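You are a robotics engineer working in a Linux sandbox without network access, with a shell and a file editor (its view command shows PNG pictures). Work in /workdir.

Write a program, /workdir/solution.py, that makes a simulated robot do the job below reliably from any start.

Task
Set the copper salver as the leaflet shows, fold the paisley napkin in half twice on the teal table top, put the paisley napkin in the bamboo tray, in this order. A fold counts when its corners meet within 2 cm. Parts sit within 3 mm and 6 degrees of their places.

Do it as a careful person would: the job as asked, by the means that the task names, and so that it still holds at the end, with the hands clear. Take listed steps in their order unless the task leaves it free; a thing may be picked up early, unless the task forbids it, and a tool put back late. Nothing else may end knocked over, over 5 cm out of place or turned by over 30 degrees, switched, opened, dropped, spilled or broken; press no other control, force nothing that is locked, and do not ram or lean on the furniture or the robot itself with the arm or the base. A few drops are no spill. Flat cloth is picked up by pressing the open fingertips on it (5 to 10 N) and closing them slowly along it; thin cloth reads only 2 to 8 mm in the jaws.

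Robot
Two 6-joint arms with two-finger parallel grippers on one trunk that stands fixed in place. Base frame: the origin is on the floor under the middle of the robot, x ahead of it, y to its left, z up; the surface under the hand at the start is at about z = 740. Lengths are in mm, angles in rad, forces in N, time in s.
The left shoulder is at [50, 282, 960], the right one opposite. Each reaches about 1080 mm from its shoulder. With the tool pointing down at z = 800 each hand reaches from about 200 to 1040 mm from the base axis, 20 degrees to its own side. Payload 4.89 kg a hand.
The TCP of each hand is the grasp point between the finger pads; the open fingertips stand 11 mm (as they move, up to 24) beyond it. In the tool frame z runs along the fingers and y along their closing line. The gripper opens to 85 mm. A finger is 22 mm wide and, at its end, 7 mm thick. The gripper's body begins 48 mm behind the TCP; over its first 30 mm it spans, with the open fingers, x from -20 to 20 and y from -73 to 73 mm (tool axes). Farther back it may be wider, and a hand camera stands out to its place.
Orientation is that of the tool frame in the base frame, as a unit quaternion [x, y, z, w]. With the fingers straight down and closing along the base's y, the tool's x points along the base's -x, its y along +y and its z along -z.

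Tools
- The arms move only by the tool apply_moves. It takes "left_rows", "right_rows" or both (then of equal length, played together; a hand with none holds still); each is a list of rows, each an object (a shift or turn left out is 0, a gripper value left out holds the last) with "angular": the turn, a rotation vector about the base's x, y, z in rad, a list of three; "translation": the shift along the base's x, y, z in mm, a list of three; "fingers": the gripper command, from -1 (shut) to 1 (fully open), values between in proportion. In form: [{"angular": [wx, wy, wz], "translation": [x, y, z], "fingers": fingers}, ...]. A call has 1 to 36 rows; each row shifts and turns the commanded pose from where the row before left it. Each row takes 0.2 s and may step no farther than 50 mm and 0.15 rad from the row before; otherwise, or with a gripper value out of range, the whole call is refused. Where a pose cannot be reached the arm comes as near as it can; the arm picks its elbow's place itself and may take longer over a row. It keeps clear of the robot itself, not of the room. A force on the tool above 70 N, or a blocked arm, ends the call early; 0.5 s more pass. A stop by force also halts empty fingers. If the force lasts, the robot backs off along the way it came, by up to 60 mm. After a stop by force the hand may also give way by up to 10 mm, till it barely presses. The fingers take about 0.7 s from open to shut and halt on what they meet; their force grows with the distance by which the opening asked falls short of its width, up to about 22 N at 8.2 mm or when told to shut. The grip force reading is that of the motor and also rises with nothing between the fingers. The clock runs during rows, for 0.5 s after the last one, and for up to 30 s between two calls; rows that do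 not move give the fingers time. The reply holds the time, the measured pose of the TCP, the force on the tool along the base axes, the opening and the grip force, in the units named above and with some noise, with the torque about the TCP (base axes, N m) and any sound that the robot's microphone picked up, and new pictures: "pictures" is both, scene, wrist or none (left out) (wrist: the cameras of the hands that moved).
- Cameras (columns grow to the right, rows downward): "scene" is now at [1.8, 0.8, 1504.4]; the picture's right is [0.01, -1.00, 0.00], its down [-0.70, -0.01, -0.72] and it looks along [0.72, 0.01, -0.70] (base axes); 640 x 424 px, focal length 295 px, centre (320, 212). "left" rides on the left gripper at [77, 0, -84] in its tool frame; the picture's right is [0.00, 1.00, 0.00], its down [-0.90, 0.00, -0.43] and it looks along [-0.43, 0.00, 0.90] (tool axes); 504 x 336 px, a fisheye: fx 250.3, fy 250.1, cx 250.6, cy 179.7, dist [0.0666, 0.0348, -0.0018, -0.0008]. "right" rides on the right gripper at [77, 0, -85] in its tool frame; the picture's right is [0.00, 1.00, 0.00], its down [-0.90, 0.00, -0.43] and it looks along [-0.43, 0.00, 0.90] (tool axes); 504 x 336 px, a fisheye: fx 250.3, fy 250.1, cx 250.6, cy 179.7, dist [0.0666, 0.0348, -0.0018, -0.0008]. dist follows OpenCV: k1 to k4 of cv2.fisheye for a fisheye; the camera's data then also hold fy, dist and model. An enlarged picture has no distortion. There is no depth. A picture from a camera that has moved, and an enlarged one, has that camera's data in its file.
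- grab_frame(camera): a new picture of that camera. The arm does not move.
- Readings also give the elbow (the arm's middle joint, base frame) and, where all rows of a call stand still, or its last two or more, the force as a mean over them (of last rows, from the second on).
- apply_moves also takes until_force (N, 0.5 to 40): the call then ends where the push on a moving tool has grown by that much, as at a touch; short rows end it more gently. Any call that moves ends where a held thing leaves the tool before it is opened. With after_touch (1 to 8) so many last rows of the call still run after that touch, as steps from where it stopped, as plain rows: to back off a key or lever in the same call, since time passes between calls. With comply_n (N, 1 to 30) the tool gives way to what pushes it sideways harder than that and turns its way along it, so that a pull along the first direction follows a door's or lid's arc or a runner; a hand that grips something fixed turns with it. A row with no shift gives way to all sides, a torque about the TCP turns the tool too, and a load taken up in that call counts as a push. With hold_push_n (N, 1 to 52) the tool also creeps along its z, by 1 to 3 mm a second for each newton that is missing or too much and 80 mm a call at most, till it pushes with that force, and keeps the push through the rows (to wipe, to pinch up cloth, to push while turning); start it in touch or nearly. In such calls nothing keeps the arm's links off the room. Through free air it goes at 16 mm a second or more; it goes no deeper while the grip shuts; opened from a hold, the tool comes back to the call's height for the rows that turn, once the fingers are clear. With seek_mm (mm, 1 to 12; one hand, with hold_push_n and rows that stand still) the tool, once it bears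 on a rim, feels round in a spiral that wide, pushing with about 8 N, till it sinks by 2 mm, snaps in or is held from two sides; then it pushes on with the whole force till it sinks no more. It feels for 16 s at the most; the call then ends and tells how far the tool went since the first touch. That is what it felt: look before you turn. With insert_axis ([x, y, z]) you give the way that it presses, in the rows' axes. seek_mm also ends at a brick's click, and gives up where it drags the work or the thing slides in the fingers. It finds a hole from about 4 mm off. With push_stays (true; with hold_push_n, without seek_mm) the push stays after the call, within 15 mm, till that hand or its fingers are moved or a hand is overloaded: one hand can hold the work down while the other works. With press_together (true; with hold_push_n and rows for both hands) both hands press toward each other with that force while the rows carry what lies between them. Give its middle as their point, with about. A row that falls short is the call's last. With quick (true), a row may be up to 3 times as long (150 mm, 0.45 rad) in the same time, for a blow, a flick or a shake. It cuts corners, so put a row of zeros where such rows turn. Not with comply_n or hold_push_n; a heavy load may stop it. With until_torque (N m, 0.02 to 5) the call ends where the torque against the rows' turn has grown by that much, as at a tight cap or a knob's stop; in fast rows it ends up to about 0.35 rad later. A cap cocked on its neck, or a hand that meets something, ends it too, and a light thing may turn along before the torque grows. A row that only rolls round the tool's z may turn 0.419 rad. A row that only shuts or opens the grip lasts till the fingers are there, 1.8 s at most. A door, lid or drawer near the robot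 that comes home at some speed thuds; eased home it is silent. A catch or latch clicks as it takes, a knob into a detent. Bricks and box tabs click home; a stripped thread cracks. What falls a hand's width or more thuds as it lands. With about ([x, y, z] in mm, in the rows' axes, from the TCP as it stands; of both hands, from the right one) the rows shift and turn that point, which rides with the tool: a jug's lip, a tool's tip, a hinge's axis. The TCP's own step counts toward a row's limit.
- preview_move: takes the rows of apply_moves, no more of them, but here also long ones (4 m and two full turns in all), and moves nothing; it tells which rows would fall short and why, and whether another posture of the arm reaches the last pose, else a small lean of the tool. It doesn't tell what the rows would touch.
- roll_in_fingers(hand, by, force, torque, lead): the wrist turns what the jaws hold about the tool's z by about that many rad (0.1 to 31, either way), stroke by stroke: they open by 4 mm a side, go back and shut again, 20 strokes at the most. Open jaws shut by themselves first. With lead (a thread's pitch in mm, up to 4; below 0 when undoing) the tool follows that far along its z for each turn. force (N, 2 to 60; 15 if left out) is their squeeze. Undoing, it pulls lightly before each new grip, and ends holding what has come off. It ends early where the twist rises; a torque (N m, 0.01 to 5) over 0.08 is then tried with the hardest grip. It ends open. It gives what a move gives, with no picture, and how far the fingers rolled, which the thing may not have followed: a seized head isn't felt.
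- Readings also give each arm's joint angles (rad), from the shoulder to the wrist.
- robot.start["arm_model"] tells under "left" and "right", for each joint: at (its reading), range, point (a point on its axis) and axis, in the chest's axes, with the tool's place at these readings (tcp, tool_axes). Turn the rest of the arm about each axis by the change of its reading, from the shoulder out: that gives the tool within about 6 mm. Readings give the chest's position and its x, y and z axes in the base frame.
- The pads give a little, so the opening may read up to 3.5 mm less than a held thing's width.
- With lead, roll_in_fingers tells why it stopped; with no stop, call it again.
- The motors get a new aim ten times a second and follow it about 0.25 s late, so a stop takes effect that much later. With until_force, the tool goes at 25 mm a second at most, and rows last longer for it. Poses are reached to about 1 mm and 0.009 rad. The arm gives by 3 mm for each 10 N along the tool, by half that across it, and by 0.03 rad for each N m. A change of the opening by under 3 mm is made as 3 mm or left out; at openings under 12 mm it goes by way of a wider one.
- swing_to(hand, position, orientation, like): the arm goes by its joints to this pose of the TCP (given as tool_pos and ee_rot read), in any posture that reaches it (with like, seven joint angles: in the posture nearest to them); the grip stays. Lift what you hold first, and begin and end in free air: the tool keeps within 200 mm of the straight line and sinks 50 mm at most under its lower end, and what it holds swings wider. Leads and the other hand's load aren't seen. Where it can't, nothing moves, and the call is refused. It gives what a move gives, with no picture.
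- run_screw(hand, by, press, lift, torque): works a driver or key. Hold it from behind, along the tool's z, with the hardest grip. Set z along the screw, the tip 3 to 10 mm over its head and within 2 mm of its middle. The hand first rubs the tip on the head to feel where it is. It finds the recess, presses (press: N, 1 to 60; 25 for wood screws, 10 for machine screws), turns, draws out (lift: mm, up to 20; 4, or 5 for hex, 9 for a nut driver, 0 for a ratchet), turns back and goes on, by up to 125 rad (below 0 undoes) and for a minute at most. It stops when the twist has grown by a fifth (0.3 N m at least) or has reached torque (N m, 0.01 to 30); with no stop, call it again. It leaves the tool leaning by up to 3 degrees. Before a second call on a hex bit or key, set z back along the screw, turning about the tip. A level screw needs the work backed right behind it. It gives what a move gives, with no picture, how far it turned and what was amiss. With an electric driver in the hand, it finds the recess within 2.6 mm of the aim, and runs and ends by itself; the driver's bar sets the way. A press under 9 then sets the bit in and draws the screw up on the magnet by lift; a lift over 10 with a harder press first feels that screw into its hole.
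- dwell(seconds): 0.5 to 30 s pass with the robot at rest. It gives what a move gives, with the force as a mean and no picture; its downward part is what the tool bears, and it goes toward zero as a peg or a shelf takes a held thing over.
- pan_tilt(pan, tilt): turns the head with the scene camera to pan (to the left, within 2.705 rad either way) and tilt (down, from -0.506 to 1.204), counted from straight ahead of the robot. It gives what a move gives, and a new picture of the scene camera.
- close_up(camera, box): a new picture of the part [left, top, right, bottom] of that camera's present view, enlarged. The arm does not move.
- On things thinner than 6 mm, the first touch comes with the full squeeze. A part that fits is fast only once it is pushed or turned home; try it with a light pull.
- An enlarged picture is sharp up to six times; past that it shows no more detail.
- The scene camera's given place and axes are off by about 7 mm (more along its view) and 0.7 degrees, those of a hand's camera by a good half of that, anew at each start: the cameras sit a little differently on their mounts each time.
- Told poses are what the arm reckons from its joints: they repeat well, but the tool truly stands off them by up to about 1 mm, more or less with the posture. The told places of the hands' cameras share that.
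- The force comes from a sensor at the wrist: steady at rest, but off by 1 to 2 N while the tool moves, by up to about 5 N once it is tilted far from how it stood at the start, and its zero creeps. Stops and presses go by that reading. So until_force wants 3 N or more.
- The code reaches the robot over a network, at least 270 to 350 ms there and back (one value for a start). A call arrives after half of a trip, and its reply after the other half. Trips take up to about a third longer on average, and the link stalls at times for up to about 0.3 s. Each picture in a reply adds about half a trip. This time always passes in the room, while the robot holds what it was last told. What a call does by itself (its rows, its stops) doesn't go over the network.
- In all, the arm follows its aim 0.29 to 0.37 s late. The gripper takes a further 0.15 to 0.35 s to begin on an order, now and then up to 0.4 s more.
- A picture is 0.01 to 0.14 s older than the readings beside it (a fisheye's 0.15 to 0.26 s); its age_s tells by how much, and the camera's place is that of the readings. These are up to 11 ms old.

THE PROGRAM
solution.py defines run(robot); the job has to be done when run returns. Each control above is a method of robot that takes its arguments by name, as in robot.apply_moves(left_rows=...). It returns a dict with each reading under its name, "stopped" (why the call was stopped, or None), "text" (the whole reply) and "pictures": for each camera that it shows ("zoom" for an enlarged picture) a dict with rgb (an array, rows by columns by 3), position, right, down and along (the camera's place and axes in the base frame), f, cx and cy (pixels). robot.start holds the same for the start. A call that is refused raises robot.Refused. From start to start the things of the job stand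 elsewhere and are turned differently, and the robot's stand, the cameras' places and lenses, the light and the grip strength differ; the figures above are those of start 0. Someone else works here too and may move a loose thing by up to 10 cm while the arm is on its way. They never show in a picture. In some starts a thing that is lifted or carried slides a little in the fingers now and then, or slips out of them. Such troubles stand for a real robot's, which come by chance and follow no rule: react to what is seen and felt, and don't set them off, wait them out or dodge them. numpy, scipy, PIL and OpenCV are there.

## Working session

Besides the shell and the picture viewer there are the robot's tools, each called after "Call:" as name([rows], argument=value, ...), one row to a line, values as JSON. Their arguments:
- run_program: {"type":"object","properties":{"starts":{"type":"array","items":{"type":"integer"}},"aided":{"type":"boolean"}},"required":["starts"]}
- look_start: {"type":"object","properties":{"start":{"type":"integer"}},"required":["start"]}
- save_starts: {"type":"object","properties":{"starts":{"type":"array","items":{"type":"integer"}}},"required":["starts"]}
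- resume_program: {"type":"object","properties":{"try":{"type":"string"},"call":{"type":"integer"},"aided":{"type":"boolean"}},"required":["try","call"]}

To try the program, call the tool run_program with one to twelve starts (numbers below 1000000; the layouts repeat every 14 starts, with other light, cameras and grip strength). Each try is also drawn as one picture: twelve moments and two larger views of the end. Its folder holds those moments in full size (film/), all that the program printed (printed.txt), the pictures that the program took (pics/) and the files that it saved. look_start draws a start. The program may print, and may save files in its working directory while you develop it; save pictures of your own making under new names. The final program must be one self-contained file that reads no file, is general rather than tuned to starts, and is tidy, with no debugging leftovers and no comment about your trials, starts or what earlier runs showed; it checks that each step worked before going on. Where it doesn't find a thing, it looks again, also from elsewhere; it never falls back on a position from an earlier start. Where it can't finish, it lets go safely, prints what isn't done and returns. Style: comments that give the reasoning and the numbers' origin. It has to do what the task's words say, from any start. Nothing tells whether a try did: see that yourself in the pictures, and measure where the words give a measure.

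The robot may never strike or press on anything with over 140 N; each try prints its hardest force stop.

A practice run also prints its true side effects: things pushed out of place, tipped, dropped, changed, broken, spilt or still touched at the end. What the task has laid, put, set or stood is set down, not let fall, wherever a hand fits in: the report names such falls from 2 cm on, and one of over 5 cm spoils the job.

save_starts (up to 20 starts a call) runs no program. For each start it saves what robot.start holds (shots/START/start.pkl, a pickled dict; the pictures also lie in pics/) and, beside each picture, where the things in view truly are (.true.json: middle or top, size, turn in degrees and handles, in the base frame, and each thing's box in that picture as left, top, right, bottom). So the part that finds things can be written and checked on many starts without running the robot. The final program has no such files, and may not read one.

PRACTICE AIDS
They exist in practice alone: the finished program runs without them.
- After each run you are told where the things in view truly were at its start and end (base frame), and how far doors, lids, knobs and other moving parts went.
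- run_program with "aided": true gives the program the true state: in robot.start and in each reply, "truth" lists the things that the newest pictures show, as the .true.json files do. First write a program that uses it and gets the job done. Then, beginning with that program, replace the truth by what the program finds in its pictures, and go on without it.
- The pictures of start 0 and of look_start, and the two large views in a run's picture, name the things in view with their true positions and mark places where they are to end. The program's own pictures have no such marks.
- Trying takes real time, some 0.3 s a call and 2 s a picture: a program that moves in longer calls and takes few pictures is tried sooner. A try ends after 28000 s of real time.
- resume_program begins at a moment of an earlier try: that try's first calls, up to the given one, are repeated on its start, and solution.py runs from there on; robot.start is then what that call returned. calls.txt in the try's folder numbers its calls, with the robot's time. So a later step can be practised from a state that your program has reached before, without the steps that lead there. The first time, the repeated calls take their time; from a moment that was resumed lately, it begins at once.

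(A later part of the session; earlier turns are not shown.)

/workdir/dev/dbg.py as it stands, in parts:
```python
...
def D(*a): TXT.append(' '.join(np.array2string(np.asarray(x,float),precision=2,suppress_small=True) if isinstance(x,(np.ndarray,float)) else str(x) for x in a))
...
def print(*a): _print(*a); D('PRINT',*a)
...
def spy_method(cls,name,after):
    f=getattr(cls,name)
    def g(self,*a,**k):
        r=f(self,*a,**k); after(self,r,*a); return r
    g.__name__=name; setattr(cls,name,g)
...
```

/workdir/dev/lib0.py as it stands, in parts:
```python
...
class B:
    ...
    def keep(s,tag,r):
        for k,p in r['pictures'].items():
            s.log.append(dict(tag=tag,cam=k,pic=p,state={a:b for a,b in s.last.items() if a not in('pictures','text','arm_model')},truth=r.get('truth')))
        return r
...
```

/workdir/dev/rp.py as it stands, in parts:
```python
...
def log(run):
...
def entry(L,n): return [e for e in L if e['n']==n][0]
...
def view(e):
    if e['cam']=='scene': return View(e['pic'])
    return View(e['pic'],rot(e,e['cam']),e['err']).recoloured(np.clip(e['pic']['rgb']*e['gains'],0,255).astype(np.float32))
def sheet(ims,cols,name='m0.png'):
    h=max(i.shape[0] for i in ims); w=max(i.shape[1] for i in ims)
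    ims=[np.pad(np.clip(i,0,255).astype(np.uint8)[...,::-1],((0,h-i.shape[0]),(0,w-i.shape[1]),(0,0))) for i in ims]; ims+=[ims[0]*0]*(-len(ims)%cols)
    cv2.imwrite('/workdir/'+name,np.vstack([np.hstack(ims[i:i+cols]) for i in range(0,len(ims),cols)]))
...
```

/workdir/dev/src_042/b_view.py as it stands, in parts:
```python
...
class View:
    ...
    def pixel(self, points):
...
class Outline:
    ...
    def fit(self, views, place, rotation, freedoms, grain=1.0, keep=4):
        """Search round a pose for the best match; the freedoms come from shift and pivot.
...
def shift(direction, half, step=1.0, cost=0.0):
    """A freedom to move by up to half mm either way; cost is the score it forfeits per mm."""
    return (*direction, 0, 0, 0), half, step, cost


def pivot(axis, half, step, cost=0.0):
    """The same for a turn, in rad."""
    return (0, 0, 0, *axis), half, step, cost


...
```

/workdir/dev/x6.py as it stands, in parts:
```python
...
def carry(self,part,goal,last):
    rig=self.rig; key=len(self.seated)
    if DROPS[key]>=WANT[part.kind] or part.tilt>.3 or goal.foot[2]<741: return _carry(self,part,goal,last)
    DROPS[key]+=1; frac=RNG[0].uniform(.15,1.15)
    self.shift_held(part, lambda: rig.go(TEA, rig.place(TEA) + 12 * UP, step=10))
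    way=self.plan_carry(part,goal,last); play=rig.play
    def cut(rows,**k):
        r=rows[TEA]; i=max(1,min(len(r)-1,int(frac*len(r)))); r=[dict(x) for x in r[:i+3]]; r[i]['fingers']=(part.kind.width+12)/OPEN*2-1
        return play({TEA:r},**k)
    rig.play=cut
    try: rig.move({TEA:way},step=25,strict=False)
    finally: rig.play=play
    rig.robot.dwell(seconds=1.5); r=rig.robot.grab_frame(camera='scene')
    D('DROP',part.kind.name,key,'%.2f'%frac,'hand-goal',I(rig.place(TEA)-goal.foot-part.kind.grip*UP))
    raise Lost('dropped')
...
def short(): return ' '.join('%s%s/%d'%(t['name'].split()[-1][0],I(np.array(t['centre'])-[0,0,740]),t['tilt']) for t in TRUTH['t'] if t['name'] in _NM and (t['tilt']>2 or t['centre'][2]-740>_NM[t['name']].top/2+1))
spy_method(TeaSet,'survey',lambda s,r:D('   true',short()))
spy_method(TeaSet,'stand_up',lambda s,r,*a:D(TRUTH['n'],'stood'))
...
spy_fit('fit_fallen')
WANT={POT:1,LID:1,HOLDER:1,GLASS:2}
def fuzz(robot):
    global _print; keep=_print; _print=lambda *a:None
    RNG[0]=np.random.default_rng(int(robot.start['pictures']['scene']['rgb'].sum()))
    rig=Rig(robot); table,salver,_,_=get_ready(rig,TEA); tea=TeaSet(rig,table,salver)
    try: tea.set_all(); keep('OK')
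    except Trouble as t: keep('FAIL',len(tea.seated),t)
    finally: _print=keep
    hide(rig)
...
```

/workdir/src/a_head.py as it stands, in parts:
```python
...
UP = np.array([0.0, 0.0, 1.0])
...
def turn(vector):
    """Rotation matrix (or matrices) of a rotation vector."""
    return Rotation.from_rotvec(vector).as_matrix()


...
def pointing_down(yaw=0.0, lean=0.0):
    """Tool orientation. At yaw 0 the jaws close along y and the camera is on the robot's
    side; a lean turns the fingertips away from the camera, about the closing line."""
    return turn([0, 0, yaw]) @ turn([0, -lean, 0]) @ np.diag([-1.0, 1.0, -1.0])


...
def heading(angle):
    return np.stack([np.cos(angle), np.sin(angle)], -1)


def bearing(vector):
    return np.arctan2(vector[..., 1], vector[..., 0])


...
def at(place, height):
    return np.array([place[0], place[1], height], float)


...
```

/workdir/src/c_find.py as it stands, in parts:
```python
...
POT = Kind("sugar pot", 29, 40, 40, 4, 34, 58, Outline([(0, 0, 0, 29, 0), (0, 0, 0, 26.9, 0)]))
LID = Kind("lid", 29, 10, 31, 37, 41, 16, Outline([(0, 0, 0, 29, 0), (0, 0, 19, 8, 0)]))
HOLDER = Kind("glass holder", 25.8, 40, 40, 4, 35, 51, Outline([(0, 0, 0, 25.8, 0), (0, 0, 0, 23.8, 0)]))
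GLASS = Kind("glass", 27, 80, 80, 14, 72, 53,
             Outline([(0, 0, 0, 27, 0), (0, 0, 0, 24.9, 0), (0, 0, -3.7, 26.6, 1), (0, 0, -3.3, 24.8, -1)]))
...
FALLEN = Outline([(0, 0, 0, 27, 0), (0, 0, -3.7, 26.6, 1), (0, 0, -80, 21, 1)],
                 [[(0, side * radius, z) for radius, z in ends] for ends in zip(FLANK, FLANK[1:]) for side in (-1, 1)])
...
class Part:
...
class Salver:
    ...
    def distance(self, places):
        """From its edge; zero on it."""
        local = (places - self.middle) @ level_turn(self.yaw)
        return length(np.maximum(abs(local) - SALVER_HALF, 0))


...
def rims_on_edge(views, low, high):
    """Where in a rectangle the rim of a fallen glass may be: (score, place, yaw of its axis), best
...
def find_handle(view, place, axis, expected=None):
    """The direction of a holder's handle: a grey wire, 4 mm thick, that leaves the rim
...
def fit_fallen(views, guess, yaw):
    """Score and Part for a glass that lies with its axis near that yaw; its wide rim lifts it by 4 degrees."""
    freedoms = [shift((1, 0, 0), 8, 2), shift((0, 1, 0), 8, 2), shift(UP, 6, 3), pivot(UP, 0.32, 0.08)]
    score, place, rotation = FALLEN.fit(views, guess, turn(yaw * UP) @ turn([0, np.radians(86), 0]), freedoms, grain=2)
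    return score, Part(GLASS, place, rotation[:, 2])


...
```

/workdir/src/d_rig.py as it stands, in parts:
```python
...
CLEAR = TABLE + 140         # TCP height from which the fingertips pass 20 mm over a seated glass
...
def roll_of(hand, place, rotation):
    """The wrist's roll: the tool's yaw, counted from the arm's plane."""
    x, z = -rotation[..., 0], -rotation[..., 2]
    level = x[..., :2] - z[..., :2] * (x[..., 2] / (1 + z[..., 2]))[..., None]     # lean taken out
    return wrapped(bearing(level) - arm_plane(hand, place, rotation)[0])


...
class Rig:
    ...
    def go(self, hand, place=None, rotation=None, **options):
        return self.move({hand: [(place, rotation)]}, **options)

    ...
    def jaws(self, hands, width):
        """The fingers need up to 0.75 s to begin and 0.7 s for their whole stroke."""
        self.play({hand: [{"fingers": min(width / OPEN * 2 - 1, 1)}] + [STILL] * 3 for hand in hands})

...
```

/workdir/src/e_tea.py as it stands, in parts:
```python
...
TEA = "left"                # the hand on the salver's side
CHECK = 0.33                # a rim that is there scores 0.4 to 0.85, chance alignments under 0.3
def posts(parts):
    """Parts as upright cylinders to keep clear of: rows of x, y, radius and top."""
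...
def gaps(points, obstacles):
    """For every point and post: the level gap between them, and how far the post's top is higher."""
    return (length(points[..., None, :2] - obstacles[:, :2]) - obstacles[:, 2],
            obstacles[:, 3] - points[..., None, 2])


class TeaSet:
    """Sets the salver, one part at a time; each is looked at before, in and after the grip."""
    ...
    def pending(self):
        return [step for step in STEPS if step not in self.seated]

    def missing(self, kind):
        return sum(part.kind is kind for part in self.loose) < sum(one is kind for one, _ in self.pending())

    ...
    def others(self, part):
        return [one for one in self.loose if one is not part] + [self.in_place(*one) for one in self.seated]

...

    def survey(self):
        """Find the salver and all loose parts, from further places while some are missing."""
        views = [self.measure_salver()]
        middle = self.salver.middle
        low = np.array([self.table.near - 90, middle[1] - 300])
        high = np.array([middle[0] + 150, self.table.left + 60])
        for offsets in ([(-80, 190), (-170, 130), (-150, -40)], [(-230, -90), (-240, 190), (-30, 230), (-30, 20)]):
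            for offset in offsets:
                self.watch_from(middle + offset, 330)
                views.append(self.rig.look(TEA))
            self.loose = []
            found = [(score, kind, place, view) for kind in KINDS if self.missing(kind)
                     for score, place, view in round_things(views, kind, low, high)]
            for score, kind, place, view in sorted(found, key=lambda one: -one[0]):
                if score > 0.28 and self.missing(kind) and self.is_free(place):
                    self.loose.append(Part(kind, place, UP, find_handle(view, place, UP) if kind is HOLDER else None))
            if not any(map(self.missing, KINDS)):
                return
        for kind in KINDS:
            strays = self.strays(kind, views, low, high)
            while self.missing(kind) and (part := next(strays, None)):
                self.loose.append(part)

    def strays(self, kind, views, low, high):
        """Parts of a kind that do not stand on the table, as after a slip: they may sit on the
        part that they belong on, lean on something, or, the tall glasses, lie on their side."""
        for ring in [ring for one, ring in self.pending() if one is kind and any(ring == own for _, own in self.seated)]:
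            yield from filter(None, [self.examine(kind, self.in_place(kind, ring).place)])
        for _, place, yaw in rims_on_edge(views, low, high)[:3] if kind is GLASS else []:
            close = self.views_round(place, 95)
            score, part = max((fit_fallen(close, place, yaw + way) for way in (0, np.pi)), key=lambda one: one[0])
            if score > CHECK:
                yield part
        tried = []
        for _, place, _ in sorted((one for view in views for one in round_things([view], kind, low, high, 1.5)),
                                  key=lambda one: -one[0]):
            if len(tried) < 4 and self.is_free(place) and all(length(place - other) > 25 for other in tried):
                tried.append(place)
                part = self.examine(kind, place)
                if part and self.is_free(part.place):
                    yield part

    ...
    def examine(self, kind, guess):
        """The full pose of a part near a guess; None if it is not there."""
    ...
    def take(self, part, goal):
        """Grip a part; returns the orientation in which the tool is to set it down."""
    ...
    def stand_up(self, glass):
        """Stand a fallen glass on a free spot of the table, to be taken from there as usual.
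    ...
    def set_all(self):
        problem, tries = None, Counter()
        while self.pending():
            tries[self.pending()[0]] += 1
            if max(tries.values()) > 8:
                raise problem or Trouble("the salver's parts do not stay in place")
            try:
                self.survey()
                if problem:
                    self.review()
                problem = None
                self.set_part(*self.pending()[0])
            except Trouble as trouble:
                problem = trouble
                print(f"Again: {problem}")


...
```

Call:
run_program(starts=[0,1,3,5,6,8,10,11], aided=true)

```text
start 0: the program ran to its end; ended at 303 s after 161 calls; force stops 0; side effects: none; picture: runs/043_start0/film.png
truly, at the start (base frame, mm): glass holder middle [730.0, 412.0, 760.0], turned 16.0 degrees; guest glass middle [853.0, 381.0, 780.0], turned 100.0 degrees; glass holder middle [740.0, 170.0, 760.0], turned 85.0 degrees; guest glass middle [657.0, 194.0, 780.0], turned -88.0 degrees; sugar pot middle [726.0, 67.0, 760.0], turned 111.0 degrees; sugar pot lid middle [628.0, 111.0, 755.0], turned 106.0 degrees; paisley napkin middle [830.0, -179.0, 740.0], its own corners [[651.0, -4.0, 741.0], [658.0, -347.0, 741.0], [1000.0, -347.0, 741.0], [993.0, -3.0, 741.0]], 100% lying open; teal table top top [963.0, -150.0, 740.0], turned -90.0 degrees; guest basket top [866.0, -507.0, 745.0], turned -89.0 degrees; copper salver middle [878.0, 180.0, 746.0], turned -90.0 degrees
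truly, at the end (base frame, mm): glass holder middle [730.0, 412.0, 760.0], turned 16.0 degrees; guest glass middle [853.0, 381.0, 780.0], turned 100.0 degrees; glass holder middle [740.0, 170.0, 760.0], turned 85.0 degrees; guest glass middle [657.0, 194.0, 780.0], turned -88.0 degrees; sugar pot middle [785.0, 106.0, 768.0], turned 111.0 degrees; sugar pot lid middle [628.0, 111.0, 755.0], turned 106.0 degrees; paisley napkin middle [830.0, -179.0, 740.0], its own corners [[651.0, -4.0, 741.0], [658.0, -347.0, 741.0], [1000.0, -347.0, 741.0], [993.0, -3.0, 741.0]], 100% lying open; guest basket top [866.0, -507.0, 745.0], turned -89.0 degrees
FAIL 0 the sugar pot is no longer where it was seen

start 1: the program ran to its end; ended at 377 s after 197 calls; force stops 0; side effects: none; picture: runs/043_start1/film.png
truly, at the start (base frame, mm): glass holder middle [898.0, 386.0, 760.0], turned 142.0 degrees; guest glass middle [674.0, 375.0, 780.0], turned -159.0 degrees; glass holder middle [738.0, 134.0, 760.0], turned 89.0 degrees; guest glass middle [645.0, 181.0, 780.0], turned 70.0 degrees; sugar pot middle [747.0, 46.0, 760.0], turned -88.0 degrees; sugar pot lid middle [646.0, 69.0, 755.0], turned -104.0 degrees; paisley napkin middle [814.0, -178.0, 740.0], its own corners [[626.0, -13.0, 741.0], [652.0, -355.0, 741.0], [993.0, -336.0, 741.0], [966.0, 5.0, 741.0]], 100% lying open; teal table top top [963.0, -150.0, 740.0], turned -90.0 degrees; guest basket top [765.0, -528.0, 745.0], turned -79.0 degrees; copper salver middle [878.0, 180.0, 746.0], turned -90.0 degrees; bamboo tray middle [765.0, -528.0, 754.0], turned -79.0 degrees
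truly, at the end (base frame, mm): glass holder middle [898.0, 386.0, 760.0], turned 142.0 degrees; guest glass middle [674.0, 375.0, 780.0], turned -159.0 degrees; glass holder middle [738.0, 134.0, 760.0], turned 89.0 degrees; guest glass middle [645.0, 181.0, 780.0], turned 70.0 degrees; sugar pot middle [914.0, 179.0, 764.0], turned -73.0 degrees; sugar pot lid middle [838.0, 115.0, 764.0], turned -107.0 degrees; paisley napkin middle [814.0, -178.0, 740.0], its own corners [[626.0, -13.0, 741.0], [652.0, -355.0, 741.0], [993.0, -336.0, 741.0], [966.0, 5.0, 741.0]], 100% lying open; teal table top top [963.0, -150.0, 740.0], turned -90.0 degrees; guest basket top [765.0, -528.0, 745.0], turned -79.0 degrees
FAIL 1 the lid is no longer where it was seen

start 3: the program ran to its end; ended at 587 s after 327 calls; force stops 0; side effects: none; picture: runs/043_start3/film.png
truly, at the start (base frame, mm): glass holder middle [829.0, 556.0, 760.0], turned -104.0 degrees; guest glass middle [721.0, 548.0, 780.0], turned -74.0 degrees; glass holder middle [794.0, 395.0, 760.0], turned 116.0 degrees; guest glass middle [685.0, 387.0, 780.0], turned -90.0 degrees; sugar pot middle [790.0, 289.0, 760.0], turned -95.0 degrees; sugar pot lid middle [687.0, 315.0, 755.0], turned -89.0 degrees; paisley napkin middle [902.0, 22.0, 740.0], its own corners [[716.0, 190.0, 741.0], [738.0, -153.0, 741.0], [1079.0, -139.0, 741.0], [1057.0, 204.0, 741.0]], 100% lying open; teal table top top [1013.0, 50.0, 740.0], turned -90.0 degrees; guest basket top [794.0, -310.0, 745.0], turned -93.0 degrees; bamboo tray middle [794.0, -310.0, 754.0], turned -93.0 degrees
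truly, at the end (base frame, mm): glass holder middle [829.0, 556.0, 760.0], turned -104.0 degrees; guest glass middle [721.0, 548.0, 780.0], turned -74.0 degrees; glass holder middle [827.0, 358.0, 765.0], turned -160.0 degrees; sugar pot middle [965.0, 380.0, 764.0], turned -81.0 degrees; sugar pot lid middle [966.0, 381.0, 792.0], turned -78.0 degrees; paisley napkin middle [902.0, 22.0, 740.0], its own corners [[716.0, 190.0, 741.0], [738.0, -153.0, 741.0], [1079.0, -139.0, 741.0], [1057.0, 204.0, 741.0]], 100% lying open; teal table top top [1013.0, 50.0, 740.0], turned -90.0 degrees
FAIL 2 the glass holder is no longer where it was seen

start 5: the program ran to its end; ended at 432 s after 234 calls; force stops 0; side effects: none; picture: runs/043_start5/film.png
truly, at the start (base frame, mm): glass holder middle [881.0, 468.0, 760.0], turned 50.0 degrees; guest glass middle [641.0, 350.0, 780.0], turned -92.0 degrees; glass holder middle [733.0, 305.0, 760.0], turned 88.0 degrees; guest glass middle [659.0, 516.0, 780.0], turned 135.0 degrees; sugar pot middle [742.0, 187.0, 760.0], turned -117.0 degrees; sugar pot lid middle [635.0, 200.0, 755.0], turned -88.0 degrees; paisley napkin middle [858.0, -87.0, 740.0], its own corners [[676.0, 85.0, 741.0], [690.0, -259.0, 741.0], [1031.0, -251.0, 741.0], [1017.0, 92.0, 741.0]], 100% lying open; teal table top top [963.0, -50.0, 740.0], turned -90.0 degrees; guest basket top [783.0, -419.0, 745.0], turned -91.0 degrees; copper salver middle [878.0, 280.0, 746.0], turned -90.0 degrees; bamboo tray middle [783.0, -419.0, 754.0], turned -91.0 degrees
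truly, at the end (base frame, mm): glass holder middle [881.0, 468.0, 760.0], turned 50.0 degrees; glass holder middle [733.0, 305.0, 760.0], turned 88.0 degrees; sugar pot middle [915.0, 280.0, 764.0], turned -107.0 degrees; sugar pot lid middle [821.0, 246.0, 766.0], turned -86.0 degrees; paisley napkin middle [858.0, -87.0, 740.0], its own corners [[676.0, 85.0, 741.0], [690.0, -259.0, 741.0], [1031.0, -251.0, 741.0], [1017.0, 92.0, 741.0]], 100% lying open; teal table top top [963.0, -50.0, 740.0], turned -90.0 degrees
FAIL 1 the lid is no longer where it was seen

start 6: the program ran to its end; ended at 311 s after 158 calls; force stops 0; side effects: none; picture: runs/043_start6/film.png
truly, at the start (base frame, mm): glass holder middle [686.0, 448.0, 760.0], turned 107.0 degrees; guest glass middle [783.0, 547.0, 780.0], turned 114.0 degrees; glass holder middle [751.0, 348.0, 760.0], turned 87.0 degrees; guest glass middle [631.0, 284.0, 780.0], turned -144.0 degrees; sugar pot middle [748.0, 164.0, 760.0], turned -95.0 degrees; sugar pot lid middle [658.0, 193.0, 755.0], turned -97.0 degrees; paisley napkin middle [788.0, -70.0, 740.0], its own corners [[606.0, 102.0, 741.0], [620.0, -241.0, 741.0], [961.0, -235.0, 741.0], [947.0, 109.0, 741.0]], 100% lying open; teal table top top [963.0, -50.0, 740.0], turned -90.0 degrees; guest basket top [875.0, -435.0, 745.0], turned -82.0 degrees; copper salver middle [878.0, 280.0, 746.0], turned -90.0 degrees; bamboo tray middle [875.0, -435.0, 754.0], turned -82.0 degrees
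truly, at the end (base frame, mm): glass holder middle [686.0, 448.0, 760.0], turned 107.0 degrees; guest glass middle [783.0, 547.0, 780.0], turned 114.0 degrees; glass holder middle [751.0, 348.0, 760.0], turned 87.0 degrees; guest glass middle [631.0, 284.0, 780.0], turned -144.0 degrees; sugar pot middle [835.0, 226.0, 768.0], turned -88.0 degrees; sugar pot lid middle [658.0, 193.0, 755.0], turned -97.0 degrees; paisley napkin middle [788.0, -70.0, 740.0], its own corners [[606.0, 102.0, 741.0], [620.0, -241.0, 741.0], [961.0, -235.0, 741.0], [947.0, 109.0, 741.0]], 100% lying open; guest basket top [875.0, -435.0, 745.0], turned -82.0 degrees
FAIL 0 the sugar pot is no longer where it was seen

start 8: the program ran to its end; ended at 855 s after 435 calls; force stops 0; side effects: none; picture: runs/043_start8/film.png
truly, at the start (base frame, mm): glass holder middle [850.0, 386.0, 760.0], turned 134.0 degrees; guest glass middle [683.0, 355.0, 780.0], turned -88.0 degrees; glass holder middle [695.0, 191.0, 760.0], turned 89.0 degrees; guest glass middle [713.0, 88.0, 780.0], turned -1.0 degrees; sugar pot middle [605.0, 250.0, 760.0], turned -120.0 degrees; sugar pot lid middle [637.0, 105.0, 755.0], turned -88.0 degrees; paisley napkin middle [840.0, -158.0, 740.0], its own corners [[664.0, 20.0, 741.0], [666.0, -324.0, 741.0], [1007.0, -328.0, 741.0], [1005.0, 15.0, 741.0]], 100% lying open; teal table top top [963.0, -150.0, 740.0], turned -90.0 degrees; guest basket top [871.0, -462.0, 745.0], turned -90.0 degrees; copper salver middle [878.0, 180.0, 746.0], turned -90.0 degrees
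truly, at the end (base frame, mm): glass holder middle [850.0, 386.0, 760.0], turned 134.0 degrees; guest glass middle [683.0, 355.0, 780.0], turned -88.0 degrees; glass holder middle [695.0, 191.0, 760.0], turned 89.0 degrees; guest glass middle [714.0, 85.0, 780.0], turned 5.0 degrees; sugar pot middle [913.0, 180.0, 764.0], turned -126.0 degrees; sugar pot lid middle [639.0, 96.0, 757.0], turned 167.0 degrees; paisley napkin middle [840.0, -158.0, 740.0], its own corners [[664.0, 20.0, 741.0], [666.0, -324.0, 741.0], [1007.0, -328.0, 741.0], [1005.0, 15.0, 741.0]], 100% lying open; teal table top top [963.0, -150.0, 740.0], turned -90.0 degrees
FAIL 1 no loose lid was found

start 10: the program ran to its end; ended at 241 s after 126 calls; force stops 0; side effects: none; picture: runs/043_start10/film.png
truly, at the start (base frame, mm): glass holder middle [786.0, 558.0, 760.0], turned -169.0 degrees; guest glass middle [700.0, 456.0, 780.0], turned 104.0 degrees; glass holder middle [771.0, 351.0, 760.0], turned 91.0 degrees; guest glass middle [687.0, 372.0, 780.0], turned -85.0 degrees; sugar pot middle [767.0, 257.0, 760.0], turned 94.0 degrees; sugar pot lid middle [681.0, 287.0, 755.0], turned -115.0 degrees; paisley napkin middle [880.0, 20.0, 740.0], its own corners [[705.0, 199.0, 741.0], [705.0, -144.0, 741.0], [1046.0, -151.0, 741.0], [1046.0, 192.0, 741.0]], 100% lying open; teal table top top [1013.0, 50.0, 740.0], turned -90.0 degrees; guest basket top [913.0, -329.0, 745.0], turned -79.0 degrees; copper salver middle [928.0, 380.0, 746.0], turned -90.0 degrees
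truly, at the end (base frame, mm): glass holder middle [786.0, 558.0, 760.0], turned -169.0 degrees; guest glass middle [700.0, 456.0, 780.0], turned 104.0 degrees; glass holder middle [771.0, 351.0, 760.0], turned 91.0 degrees; guest glass middle [687.0, 372.0, 780.0], turned -85.0 degrees; sugar pot middle [892.0, 329.0, 768.0], turned 120.0 degrees; sugar pot lid middle [681.0, 287.0, 755.0], turned -115.0 degrees; paisley napkin middle [880.0, 20.0, 740.0], its own corners [[705.0, 199.0, 741.0], [705.0, -144.0, 741.0], [1046.0, -151.0, 741.0], [1046.0, 192.0, 741.0]], 100% lying open; teal table top top [1013.0, 50.0, 740.0], turned -90.0 degrees; guest basket top [913.0, -329.0, 745.0], turned -79.0 degrees
FAIL 0 the sugar pot is no longer where it was seen

start 11: the program ran to its end; ended at 1995 s after 969 calls; force stops 0; side effects: none; picture: runs/043_start11/film.png
truly, at the start (base frame, mm): glass holder middle [687.0, 423.0, 760.0], turned 91.0 degrees; guest glass middle [826.0, 379.0, 780.0], turned 127.0 degrees; glass holder middle [670.0, 179.0, 760.0], turned 77.0 degrees; guest glass middle [721.0, 315.0, 780.0], turned -89.0 degrees; sugar pot middle [735.0, 83.0, 760.0], turned -92.0 degrees; sugar pot lid middle [648.0, 69.0, 755.0], turned -90.0 degrees; paisley napkin middle [819.0, -131.0, 740.0], its own corners [[630.0, 33.0, 741.0], [658.0, -309.0, 741.0], [999.0, -288.0, 741.0], [971.0, 54.0, 741.0]], 100% lying open; teal table top top [963.0, -150.0, 740.0], turned -90.0 degrees; guest basket top [791.0, -551.0, 745.0], turned -100.0 degrees; copper salver middle [878.0, 180.0, 746.0], turned -90.0 degrees; bamboo tray middle [791.0, -551.0, 754.0], turned -100.0 degrees
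truly, at the end (base frame, mm): glass holder middle [846.0, 214.0, 764.0], turned -91.0 degrees; guest glass middle [856.0, 294.0, 770.0], turned -177.0 degrees; glass holder middle [844.0, 126.0, 764.0], turned -91.0 degrees; guest glass middle [845.0, 136.0, 794.0], turned -104.0 degrees; sugar pot middle [912.0, 180.0, 764.0], turned -81.0 degrees; sugar pot lid middle [913.0, 180.0, 792.0], turned -75.0 degrees; paisley napkin middle [819.0, -131.0, 740.0], its own corners [[630.0, 33.0, 741.0], [658.0, -309.0, 741.0], [999.0, -288.0, 741.0], [971.0, 54.0, 741.0]], 100% lying open; teal table top top [963.0, -150.0, 740.0], turned -90.0 degrees; guest basket top [791.0, -551.0, 745.0], turned -100.0 degrees
FAIL 5 no loose glass was found
```

```bash
cd /workdir; for s in 0 1 3 5 6 10; do echo == $s; grep -v 'fit_salver' runs/043_start$s/dbg.txt | awk '/DROP/{buf=""} {buf=buf"\n"$0} END{print buf}' | sed -n 2,16p | cut -c1-170 | grep -v -E 'survey (lid|glass|sugar)' | sed 's/cpu.*//; s/fit_//' ; done
```

```text
== 0
DROP sugar pot 0 0.40 hand-goal [-93,-56,38]
PRINT Again: dropped
   true p[785,106,28]/24
48 review 0
48 grip [-0.26  0.  ] [-0.09  0.  ]
50 standing recheck sugar pot 0.38 [782.4 104.6 780. ] tilt 0. ERR [-2.6 -1.4 -8. ] 24 
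52 standing recheck sugar pot 0.37 [781.8 104.4 780. ] tilt 0. ERR [-3.2 -1.6 -8. ] 24 
55 standing recheck sugar pot 0.26 [778.4 104.3 780. ] tilt 0. ERR [-6.6 -1.7 -8. ] 24 
PRINT Again: the sugar pot is no longer where it was seen
   true p[785,106,28]/24
65 review 0
65 grip [-0.26  0.  ] [-0.09  0.  ]
67 standing recheck sugar pot 0.37 [782.6 104.5 780. ] tilt 0. ERR [-2.4 -1.5 -8. ] 24 
== 1
DROP lid 1 0.69 hand-goal [-50,-58,25]
PRINT Again: dropped
   true p[914,179,24]/0 l[838,115,24]/0
101 standing inspect sugar pot 0.58 [913.9  180.83 784.  ] tilt 0. ERR [-0.1   1.83  0.  ] 0 
101 review 1
101 grip [-0.09  0.  ] [-0.  0.]
103 standing recheck lid 0.24 [839.2 116.6 750. ] tilt 0. ERR [ 1.2  1.6 -8.5] 0 
PRINT Again: the lid is no longer where it was seen
   true p[914,179,24]/0 l[838,115,24]/0
116 standing inspect sugar pot 0.57 [914.3  180.69 784.  ] tilt 0. ERR [0.3  1.69 0.  ] 0 
116 review 1
116 grip [-0.09  0.  ] [-0.  0.]
118 standing recheck lid 0.24 [842.8 116.  750. ] tilt 0. ERR [ 4.8  1.  -8.5] 0 
== 3
DROP glass holder 2 0.54 hand-goal [-37,18,38]
PRINT Again: dropped
   true h[827,358,25]/25 p[965,380,24]/0 l[966,381,52]/0
182 standing inspect lid 0.75 [965.   381.49 787.  ] tilt 0. ERR [-1.    0.49  0.5 ] 0 
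182 review 2
184 standing recheck glass holder 0.47 [828.7 360.9 780. ] tilt 0. ERR [-7.04 -0.28 -5.  ] 25 
184 grip [0.26 0.  ] [1.51 0.  ]
186 standing recheck glass holder 0.41 [827.4 361.9 780. ] tilt 0. ERR [-8.34  0.72 -5.  ] 25 
188 standing recheck glass holder 0.37 [826.7 361.9 780. ] tilt 0. ERR [-9.04  0.72 -5.  ] 25 
191 standing recheck glass holder 0.25 [826.9 362.1 780. ] tilt 0. ERR [-8.84  0.92 -5.  ] 25 
PRINT Again: the glass holder is no longer where it was seen
   true h[827,358,25]/25 p[965,380,24]/0 l[966,381,52]/0
204 standing inspect lid 0.75 [965.1  381.19 787.  ] tilt 0. ERR [-0.9   0.19  0.5 ] 0 
== 5
DROP lid 1 0.57 hand-goal [-81,-23,-7]
PRINT Again: dropped
   true p[915,280,24]/0 l[821,247,26]/10
122 standing inspect sugar pot 0.52 [916.4  278.92 784.  ] tilt 0. ERR [ 1.4  -1.08  0.  ] 0 
122 review 1
122 grip [-0.09  0.  ] [-0.  0.]
124 standing recheck lid 0.37 [823.7 244.8 750. ] tilt 0. ERR [  2.7  -2.2 -10.5] 10 
126 standing recheck lid 0.3 [825.2 244.7 750. ] tilt 0. ERR [  4.2  -2.3 -10.5] 10 
PRINT Again: the lid is no longer where it was seen
   true p[915,280,24]/0 l[821,247,26]/10
139 standing inspect sugar pot 0.53 [916.5  278.72 784.  ] tilt 0. ERR [ 1.5  -1.28  0.  ] 0 
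139 review 1
139 grip [-0.09  0.  ] [-0.  0.]
== 6
DROP sugar pot 0 0.52 hand-goal [-55,-38,38]
PRINT Again: dropped
   true p[835,226,28]/0
48 review 0
48 grip [-0.09  0.  ] [-0.  0.]
50 standing recheck sugar pot 0.37 [841.4 226.2 780. ] tilt 0. ERR [ 6.4  0.2 -8. ] 0 
52 standing recheck sugar pot 0.34 [841.8 225.  780. ] tilt 0. ERR [ 6.8 -1.  -8. ] 0 
55 standing recheck sugar pot 0.3 [845.7 225.  780. ] tilt 0. ERR [10.7 -1.  -8. ] 0 
PRINT Again: the sugar pot is no longer where it was seen
   true p[835,226,28]/0
65 review 0
65 grip [-0.09  0.  ] [-0.  0.]
67 standing recheck sugar pot 0.37 [841.6 226.2 780. ] tilt 0. ERR [ 6.6  0.2 -8. ] 0 
== 10
DROP sugar pot 0 0.55 hand-goal [-70,-44,38]
PRINT Again: dropped
   true p[892,329,28]/9
48 review 0
48 grip [-0.09  0.15] [-0.    0.15]
50 standing recheck sugar pot 0.32 [899.5 330.7 780. ] tilt 0. ERR [ 7.5  1.7 -8. ] 9 
PRINT Again: the sugar pot is no longer where it was seen
   true p[892,329,28]/9
60 review 0
60 grip [-0.09  0.15] [-0.    0.15]
62 standing recheck sugar pot 0.31 [899.6 330.5 780. ] tilt 0. ERR [ 7.6  1.5 -8. ] 9 
PRINT Again: the sugar pot is no longer where it was seen
```

```bash
cd /workdir; for s in 8 11; do echo == $s; grep -E 'DROP|true|PRINT|examine|stood|fallen|STOP' runs/043_start$s/dbg.txt | grep -v 'Again: dropped' | sed 's/cpu.*//; s/fit_//; s/PRINT Again: //; s/p\[91[0-9],1[78][0-9],24\]\/0//; s/l\[91[0-9],1[78][0-9],52\]\/0//; s/h\[84[0-9],[12][12][0-9],24\]\/0//g' | awk '!(seen[$2 $3 $4 $5 $6 $7]++>1)' | cut -c1-130 | head -$((s==8?22:62)); done; echo; grep -h -B3 'left the tool.*set_part' runs/0[1234]*/dbg.txt | grep -E 'carry [0-9]|STOP' | cut -c1-75 | tail -14
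```

```text
== 8
   true 
DROP sugar pot 0 0.34 hand-goal [-160,100,39]
   true 
DROP lid 1 0.22 hand-goal [-197,-5,24]
112 leaning examine lid 0.43 [914.6  180.37 784.6 ] tilt 0.86 ERR [275.6   84.37  33.1 ] 135 
112 standing examine lid 0.18 [933.14 185.14 750.  ] tilt 0. ERR [294.14  89.14  -1.5 ] 135 
112 standing examine lid 0.19 [924.48 169.89 754.  ] tilt 0. ERR [285.48  73.89   2.5 ] 135 
112 standing examine lid 0.26 [913.1  179.76 787.  ] tilt 0. ERR [274.1   83.76  35.5 ] 135 
112 examine lid [916,180,787] None
118 leaning examine lid 0.23 [640.2   95.1  763.65] tilt 24.43 ERR [ 1.2  -0.9  12.15] 135 
118 standing examine lid 0.11 [648.81  94.36 750.  ] tilt 0. ERR [ 9.81 -1.64 -1.5 ] 135 
118 standing examine lid 0.1 [644.97  89.38 754.  ] tilt 0. ERR [ 5.97 -6.62  2.5 ] 135 
118 standing examine lid 0.09 [642.98  82.18 787.  ] tilt 0. ERR [  3.98 -13.82  35.5 ] 135 
118 examine lid [645,87,756] None
124 leaning examine lid 0.19 [979.5  263.7  763.35] tilt 20.25 ERR [340.5  167.7   11.85] 135 
124 standing examine lid 0.11 [981.73 250.61 750.  ] tilt 0. ERR [342.73 154.61  -1.5 ] 135 
124 standing examine lid 0.1 [978.25 263.77 754.  ] tilt 0. ERR [339.25 167.77   2.5 ] 135 
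124 standing examine lid 0.08 [951.87 260.2  787.  ] tilt 0. ERR [312.87 164.2   35.5 ] 135 
124 examine lid [974,258,756] None
130 leaning examine lid 0.25 [644.2   88.7  757.65] tilt 33.53 ERR [ 5.2  -7.3   6.15] 135 
130 leaning examine lid 0.24 [646.5   95.2  764.55] tilt 38.04 ERR [ 7.5  -0.8  13.05] 135 
130 standing examine lid 0.06 [652.46  75.61 750.  ] tilt 0. ERR [ 13.46 -20.39  -1.5 ] 135 
== 11
   true 
DROP sugar pot 0 1.07 hand-goal [0,-1,39]
   true 
DROP lid 1 1.04 hand-goal [1,0,26]
112 leaning examine lid 0.51 [912.02 180.56 787.75] tilt 0.43 ERR [-0.98  0.56  1.25] 0 
112 leaning examine lid 0.51 [911.98 180.53 787.75] tilt 0.43 ERR [-1.02  0.53  1.25] 0 
112 standing examine lid 0.11 [923.66 172.29 750.  ] tilt 0. ERR [ 10.66  -7.71 -36.5 ] 0 
112 standing examine lid 0.15 [911.08 180.03 750.  ] tilt 0. ERR [ -1.92   0.03 -36.5 ] 0 
112 standing examine lid 0.11 [922.02 173.15 754.  ] tilt 0. ERR [  9.02  -6.85 -32.5 ] 0 
112 standing examine lid 0.13 [910.43 181.2  754.  ] tilt 0. ERR [ -2.57   1.2  -32.5 ] 0 
112 standing examine lid 0.46 [912.32 180.46 787.  ] tilt 0. ERR [-0.68  0.46  0.5 ] 0 
112 standing examine lid 0.46 [912.28 180.53 787.  ] tilt 0. ERR [-0.72  0.53  0.5 ] 0 
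112 examine lid [913,180,787] ('[912,181,788]', 0)
122 STOP stopped in row 4 (left hand): the held thing left the tool; the commanded pose is now the  fuzz/set_all/set_part/put/carr
the lid slipped out of the fingers
145 leaning examine lid 0.5 [912.39 179.51 787.3 ] tilt 0.43 ERR [-0.61  0.51  0.8 ] 0 
145 leaning examine lid 0.5 [912.36 179.48 787.45] tilt 0.43 ERR [-0.64  0.48  0.95] 0 
145 standing examine lid 0.1 [923.98 171.25 750.  ] tilt 0. ERR [ 10.98  -7.75 -36.5 ] 0 
145 standing examine lid 0.16 [911.   180.35 750.  ] tilt 0. ERR [ -2.     1.35 -36.5 ] 0 
145 standing examine lid 0.1 [923.23 175.56 754.  ] tilt 0. ERR [ 10.23  -3.44 -32.5 ] 0 
145 standing examine lid 0.14 [912.93 180.73 754.  ] tilt 0. ERR [ -0.07   1.73 -32.5 ] 0 
145 standing examine lid 0.48 [912.49 179.52 787.  ] tilt 0. ERR [-0.51  0.52  0.5 ] 0 
145 standing examine lid 0.48 [912.46 179.5  787.  ] tilt 0. ERR [-0.54  0.5   0.5 ] 0 
145 examine lid [913,180,787] ('[912,179,787]', 0)
DROP glass holder 2 0.61 hand-goal [-55,10,38]
the glass holder is no longer where it was seen
DROP glass holder 3 0.99 hand-goal [0,0,38]
the glass holder is no longer where it was seen
DROP glass 4 1.00 hand-goal [0,1,65]
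384 leaning examine glass 0.42 [845.21 136.53 834.75] tilt 0.43 ERR [-0.79  0.53  0.75] 0 
384 leaning examine glass 0.32 [901.55 155.73 833.7 ] tilt 57.18 ERR [55.55 19.73 -0.3 ] 0 
384 standing examine glass 0.2 [850.09 141.56 820.  ] tilt 0. ERR [  4.09   5.56 -14.  ] 0 
384 standing examine glass 0.13 [891.98 182.75 820.  ] tilt 0. ERR [ 45.98  46.75 -14.  ] 0 
384 standing examine glass 0.18 [848.71 140.   824.  ] tilt 0. ERR [  2.71   4.   -10.  ] 0 
384 standing examine glass 0.11 [893.67 164.99 824.  ] tilt 0. ERR [ 47.67  28.99 -10.  ] 0 
384 standing examine glass 0.39 [845.41 136.54 834.  ] tilt 0. ERR [-0.59  0.54  0.  ] 0 
384 standing examine glass 0.06 [887.25 166.95 834.  ] tilt 0. ERR [41.25 30.95  0.  ] 0 
384 examine glass [845,135,834] ('[845,137,834]', 0)
   true   g[846,136,54]/0  
DROP glass 4 0.63 hand-goal [0,0,65]
426 leaning examine glass 0.42 [845.22 136.41 835.2 ] tilt 0.86 ERR [-0.78  0.41  1.2 ] 0 
426 leaning examine glass 0.28 [903.65 171.71 832.8 ] tilt 56.75 ERR [57.65 35.71 -1.2 ] 0 
426 standing examine glass 0.19 [850.05 141.73 820.  ] tilt 0. ERR [  4.05   5.73 -14.  ] 0 
426 standing examine glass 0.14 [894.45 182.83 820.  ] tilt 0. ERR [ 48.45  46.83 -14.  ] 0 
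426 standing examine glass 0.19 [848.75 140.3  824.  ] tilt 0. ERR [  2.75   4.3  -10.  ] 0 
426 standing examine glass 0.12 [893.62 164.89 824.  ] tilt 0. ERR [ 47.62  28.89 -10.  ] 0 
426 standing examine glass 0.37 [845.52 136.51 834.  ] tilt 0. ERR [-0.48  0.51  0.  ] 0 
426 standing examine glass 0.08 [887.95 179.31 834.  ] tilt 0. ERR [41.95 43.31  0.  ] 0 
426 examine glass [845,135,834] ('[845,136,835]', 0)
   true   g[846,136,54]/0  
   true   g[845,136,54]/0  
DROP glass 5 0.83 hand-goal [0,0,65]
496 leaning examine glass 0.18 [883.37 176.67 823.65] tilt 34.66 ERR [ 38.37  40.67 -10.35] 0 
496 leaning examine glass 0.21 [834.31 214.18 808.35] tilt 28.57 ERR [-21.69 -79.82  -1.65] 97 
496 standing examine glass 0.12 [894.29 178.42 820.  ] tilt 0. ERR [ 49.29  42.42 -14.  ] 0 
496 standing examine glass 0.1 [831.35 216.71 820.  ] tilt 0. ERR [-24.65 -77.29  10.  ] 97 
496 standing examine glass 0.06 [892.98 181.8  824.  ] tilt 0. ERR [ 47.98  45.8  -10.  ] 0 
496 standing examine glass 0.08 [830.31 218.7  824.  ] tilt 0. ERR [-25.69 -75.3   14.  ] 97 
496 standing examine glass 0.03 [887.17 183.86 834.  ] tilt 0. ERR [42.17 47.86  0.  ] 0 
496 standing examine glass 0.05 [829.71 230.88 834.  ] tilt 0. ERR [-26.29 -63.12  24.  ] 97 
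496 examine glass [844,225,834] None
502 fallen <genexpr> glass 0.23 [855.5 335.9 774.5] tilt 86. ERR [ -0.5  41.9 -35.5] 97 

63 carry 30 30 30 30 30 30 62 62
64 STOP stopped in row 4 (left hand): the held thing left the tool; the com
165 carry 45 45 45 45 45 79
166 STOP stopped in row 5 (left hand): the held thing left the tool; the co
63 carry 30 58 58 58 30 30 62 62
64 STOP stopped in row 5 (left hand): the held thing left the tool; the com
121 carry 63
122 STOP stopped in row 4 (left hand): the held thing left the tool; the co
59 carry 42 42 42 42 42
60 STOP stopped in row 5 (left hand): the held thing left the tool; the com
```

```bash
cd /workdir; python3 - <<'E'
def sub(f,a,b):
    s=open(f).read(); assert s.count(a)==1,(f,a[:60],s.count(a)); open(f,'w').write(s.replace(a,b))
c='src/c_find.py'; e='src/e_tea.py'
sub(c,'''    """Score and Part for a glass that lies with its axis near that yaw; its wide rim lifts it by 4 degrees."""
    freedoms = [shift((1, 0, 0), 8, 2), shift((0, 1, 0), 8, 2), shift(UP, 6, 3), pivot(UP, 0.32, 0.08)]
    score, place, rotation = FALLEN.fit(views, guess, turn(yaw * UP) @ turn([0, np.radians(86), 0]), freedoms, grain=2)
''','''    """Score and Part for a glass that lies with its axis near that yaw, maybe with an end on the salver."""
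    freedoms = [shift((1, 0, 0), 8, 2), shift((0, 1, 0), 8, 2), shift(UP, 6, 3), pivot(UP, 0.3, 0.1),
                pivot(at(heading(yaw + np.pi / 2), 0), 0.2, 0.1)]
    score, place, rotation = FALLEN.fit(views, guess + 4 * UP, turn(yaw * UP) @ turn([0, np.pi / 2, 0]), freedoms, grain=2)
''')
sub(e,'''    def survey(self):
        """Find the salver and all loose parts, from further places while some are missing."""
''','''    def survey(self, doubtful):
        """Find the salver and all loose parts, from further places while some are missing.
        From this height a part that leans on the salver's edge, and so is a few mm higher, passes
        for one that stands; those of a doubtful kind are therefore examined."""
''')
sub(e,'''                    self.loose.append(Part(kind, place, UP, find_handle(view, place, UP) if kind is HOLDER else None))
''','''                    part = Part(kind, place, UP, find_handle(view, place, UP) if kind is HOLDER else None)
                    self.loose += filter(None, [self.examine(kind, place + 5 * UP) if kind is doubtful else part])
''')
sub(e,'''            tries[self.pending()[0]] += 1
            if max(tries.values()) > 8:''','''            kind, ring = self.pending()[0]
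            tries[kind, ring] += 1
            if tries[kind, ring] > 8:''')
sub(e,"                self.survey()\n                if problem:","                self.survey(kind if problem else None)\n                if problem:")
E
cat > dev/h2.py <<'E'
exec(open('/workdir/dev/rp.py').read())
L=log('043_start11')
print([(e['n'],e['tag'].split()[-1][-11:]) for e in L if 470<e['n']<520])
views=[view(e) for e in L if 476<=e['n']<=490 and e['cam']=='left']; print(len(views))
F=rims_on_edge(views,(498,-120),(1028,520)); print([(round(s,2),p,round(y,2)) for s,p,y in F[:5]])
close=[view(entry(L,n)) for n in (498,500,502)]
s,p,y=F[0]; ims=[]
t=time.time(); R=[fit_fallen(close,p,y+k) for k in (0,np.pi)]; print(time.time()-t)
for a,b in R: print(a,b.place,b.axis,np.degrees(b.tilt))
b=max(R,key=lambda r:r[0])[1]; Rm=turn(bearing(b.axis)*UP)@turn([0,b.tilt,0])
for v in close:
    im=np.clip(v.rgb,0,255).astype(np.uint8).copy()
    for q in v.pixel(b.place+FALLEN.points@Rm.T): cv2.circle(im,tuple(np.round(q).astype(int)),1,(255,0,255),-1)
    ims.append(cv2.resize(im,(480,480),interpolation=cv2.INTER_AREA))
sheet(ims,3)
E
python3 dev/h2.py
```

```text
[(472, 'put/carry'), (476, 'sure_salver'), (478, 'g/survey'), (480, 'g/survey'), (482, 'g/survey'), (484, 'g/survey'), (486, 'g/survey'), (488, 'g/survey'), (490, 'g/survey'), (492, 'views_round'), (494, 'views_round'), (496, 'views_round'), (498, 'views_round'), (500, 'views_round'), (502, 'views_round'), (504, 'views_round'), (506, 'views_round'), (508, 'views_round'), (510, 'views_round'), (512, 'views_round'), (514, 'views_round'), (516, 'views_round'), (518, 'views_round')]
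8
[(np.float64(1.51), array([855., 336., 767.]), np.float64(1.5)), (np.float64(0.74), array([924.,  42., 767.]), np.float64(1.65)), (np.float64(0.7), array([897.,  48., 767.]), np.float64(1.65)), (np.float64(0.7), array([864.,  42., 767.]), np.float64(1.65)), (np.float64(0.68), array([933.,   0., 767.]), np.float64(0.15))]
5.9816930294036865
0.38063392663604706 [857.1  334.4  765.15] [ 0.05  0.99 -0.12] 96.87477321790985
0.17948227121601645 [856.9 332.5 765. ] [-0.03 -1.    0.04] 87.70894272928118
```

View /workdir/m0.png

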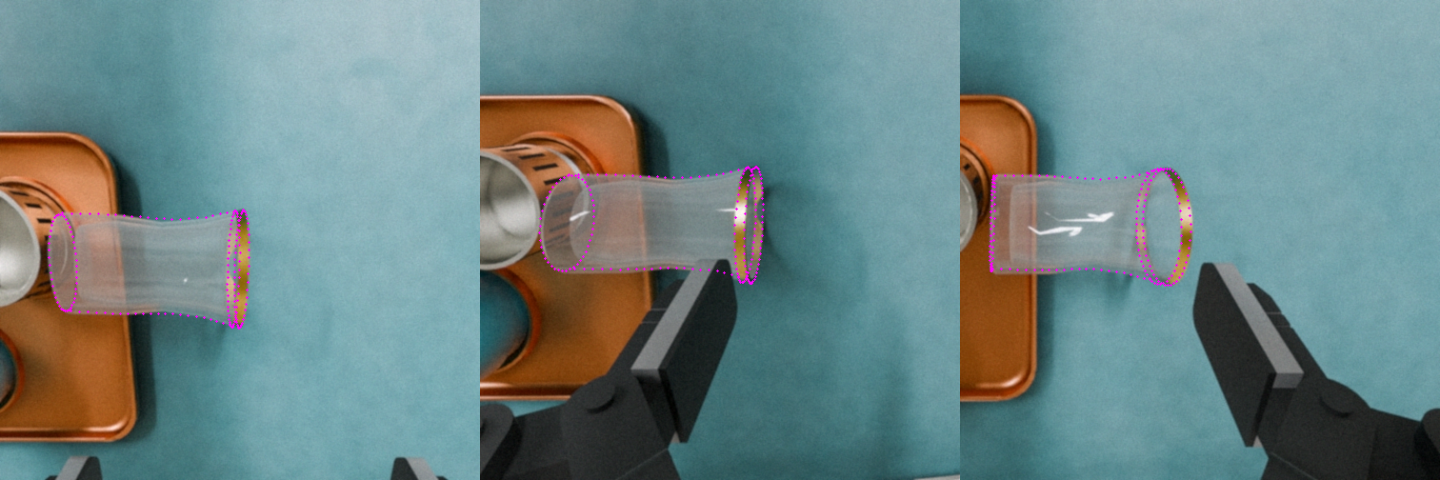

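```bash
cd /workdir; python3 - <<'E'
def sub(f,a,b):
    s=open(f).read(); assert s.count(a)==1,(f,a[:60],s.count(a)); open(f,'w').write(s.replace(a,b))
sub('src/e_tea.py',"            if score > CHECK:\n                yield part","            if score > 0.27:        # the flanks are faint: about 0.4 for a glass, under 0.2 for anything else\n                yield part")
x='dev/x6.py'
sub(x,"lambda s,r:D('   true',short())","lambda s,r,*a:D('   true',short())")
sub('dev/dbg.py',"spy_method(TeaSet,'survey',lambda s,r:","spy_method(TeaSet,'survey',lambda s,r,*a:")
sub(x,"WANT={POT:1,LID:1,HOLDER:1,GLASS:2}",'''WANT={POT:1,LID:1,HOLDER:1,GLASS:1}
def topple(tea):
    rig=tea.rig; rng=RNG[0]; opts=[]
    for g in [p for p in tea.loose if p.kind is GLASS]:
        for a in rng.uniform(-np.pi,np.pi,30):
            P=np.array([at(g.place[:2]+d*heading(a),760) for d in (50,100)])
            room=min(gaps(P,posts(tea.others(g)))[0].min(),P[:,0].min()-tea.table.near-20,tea.table.left-20-P[:,1].max(),tea.salver.distance(P[:,:2]).min()+20,P[:,1].min()-tea.salver.middle[1]+170)
            opts.append((min(room,50)+rng.uniform(0,5),a,g))
    _,a,g=max(opts,key=lambda o:o[0])
    tea.take(g,g); rig.go(TEA,rig.place(TEA)+14*UP,step=8)
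    R=min((pointing_down(a+k) for k in (0,np.pi)),key=lambda R:abs(roll_of(TEA,rig.place(TEA),R)))
    rig.go(TEA,None,R); ch=turn(.7*at(heading(a+np.pi/2),0)); foot=rig.place(TEA)-72*UP
    rig.go(TEA,foot+4*UP+ch@(72*UP),ch@R,strict=False); rig.jaws([TEA],75); rig.go(TEA,at(rig.place(TEA),CLEAR),strict=False); rig.robot.dwell(seconds=4)
    D('DROP topple',int(np.degrees(a)))
def ups(tea):
    tea.survey(None)
    for k in range(2):
        try:
            topple(tea); tea.survey(None)
            for g in [p for p in tea.loose if p.tilt>1.2]: tea.stand_up(g)
        except Trouble as t: print('T',t)
        tea.survey(None)
_survey=TeaSet.survey
class Enough(Exception): pass
def survey(self,d):
    if TRUTH['n']>650: raise Enough()
    return _survey(self,d)
TeaSet.survey=survey''')
sub(x,"    try: tea.set_all(); keep('OK')","    try: ups(tea); tea.set_all(); keep('OK')\n    except Enough: keep('enough',len(tea.seated))")
sub(x,"frac=RNG[0].uniform(.15,1.15)","frac=RNG[0].uniform(.15,.8)")
E
dev/mk.sh dev/dbg.py dev/x4.py dev/x6.py; cat > dev/fz.sh <<'E'
#!/bin/bash
for d in /workdir/runs/$1_*; do echo "== ${d##*start}"; grep -E 'DROP|true|PRINT|^[0-9]+ examine|stood|STOP|Error' $d/dbg.txt | grep -v -E 'Again: dropped|true *$' | sed -E 's/PRINT Again: //; s/p\[9[0-9]+,[0-9]+,24\]\/0//; s/l\[9[0-9]+,[0-9]+,52\]\/0//; s/h\[8(4[4-9]|9[4-9]),[0-9]+,24\]\/0//g; s/g\[8(4[4-9]|9[4-9]),[0-9]+,54\]\/0//g; s/hand-goal //; s/^[0-9]+ examine [a-z ]+\[[^]]*\]/ex/; s/[()'"'"']//g; s/is no longer where it was seen/gone/; s/ +/ /g' | grep -v -E 'true *$' | awk '!(seen[$0]++>1)' | cut -c1-100 | head -${2:-40} | tr '\n' '|'; echo; done
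E
chmod +x dev/fz.sh
```

```text
(no output)
```

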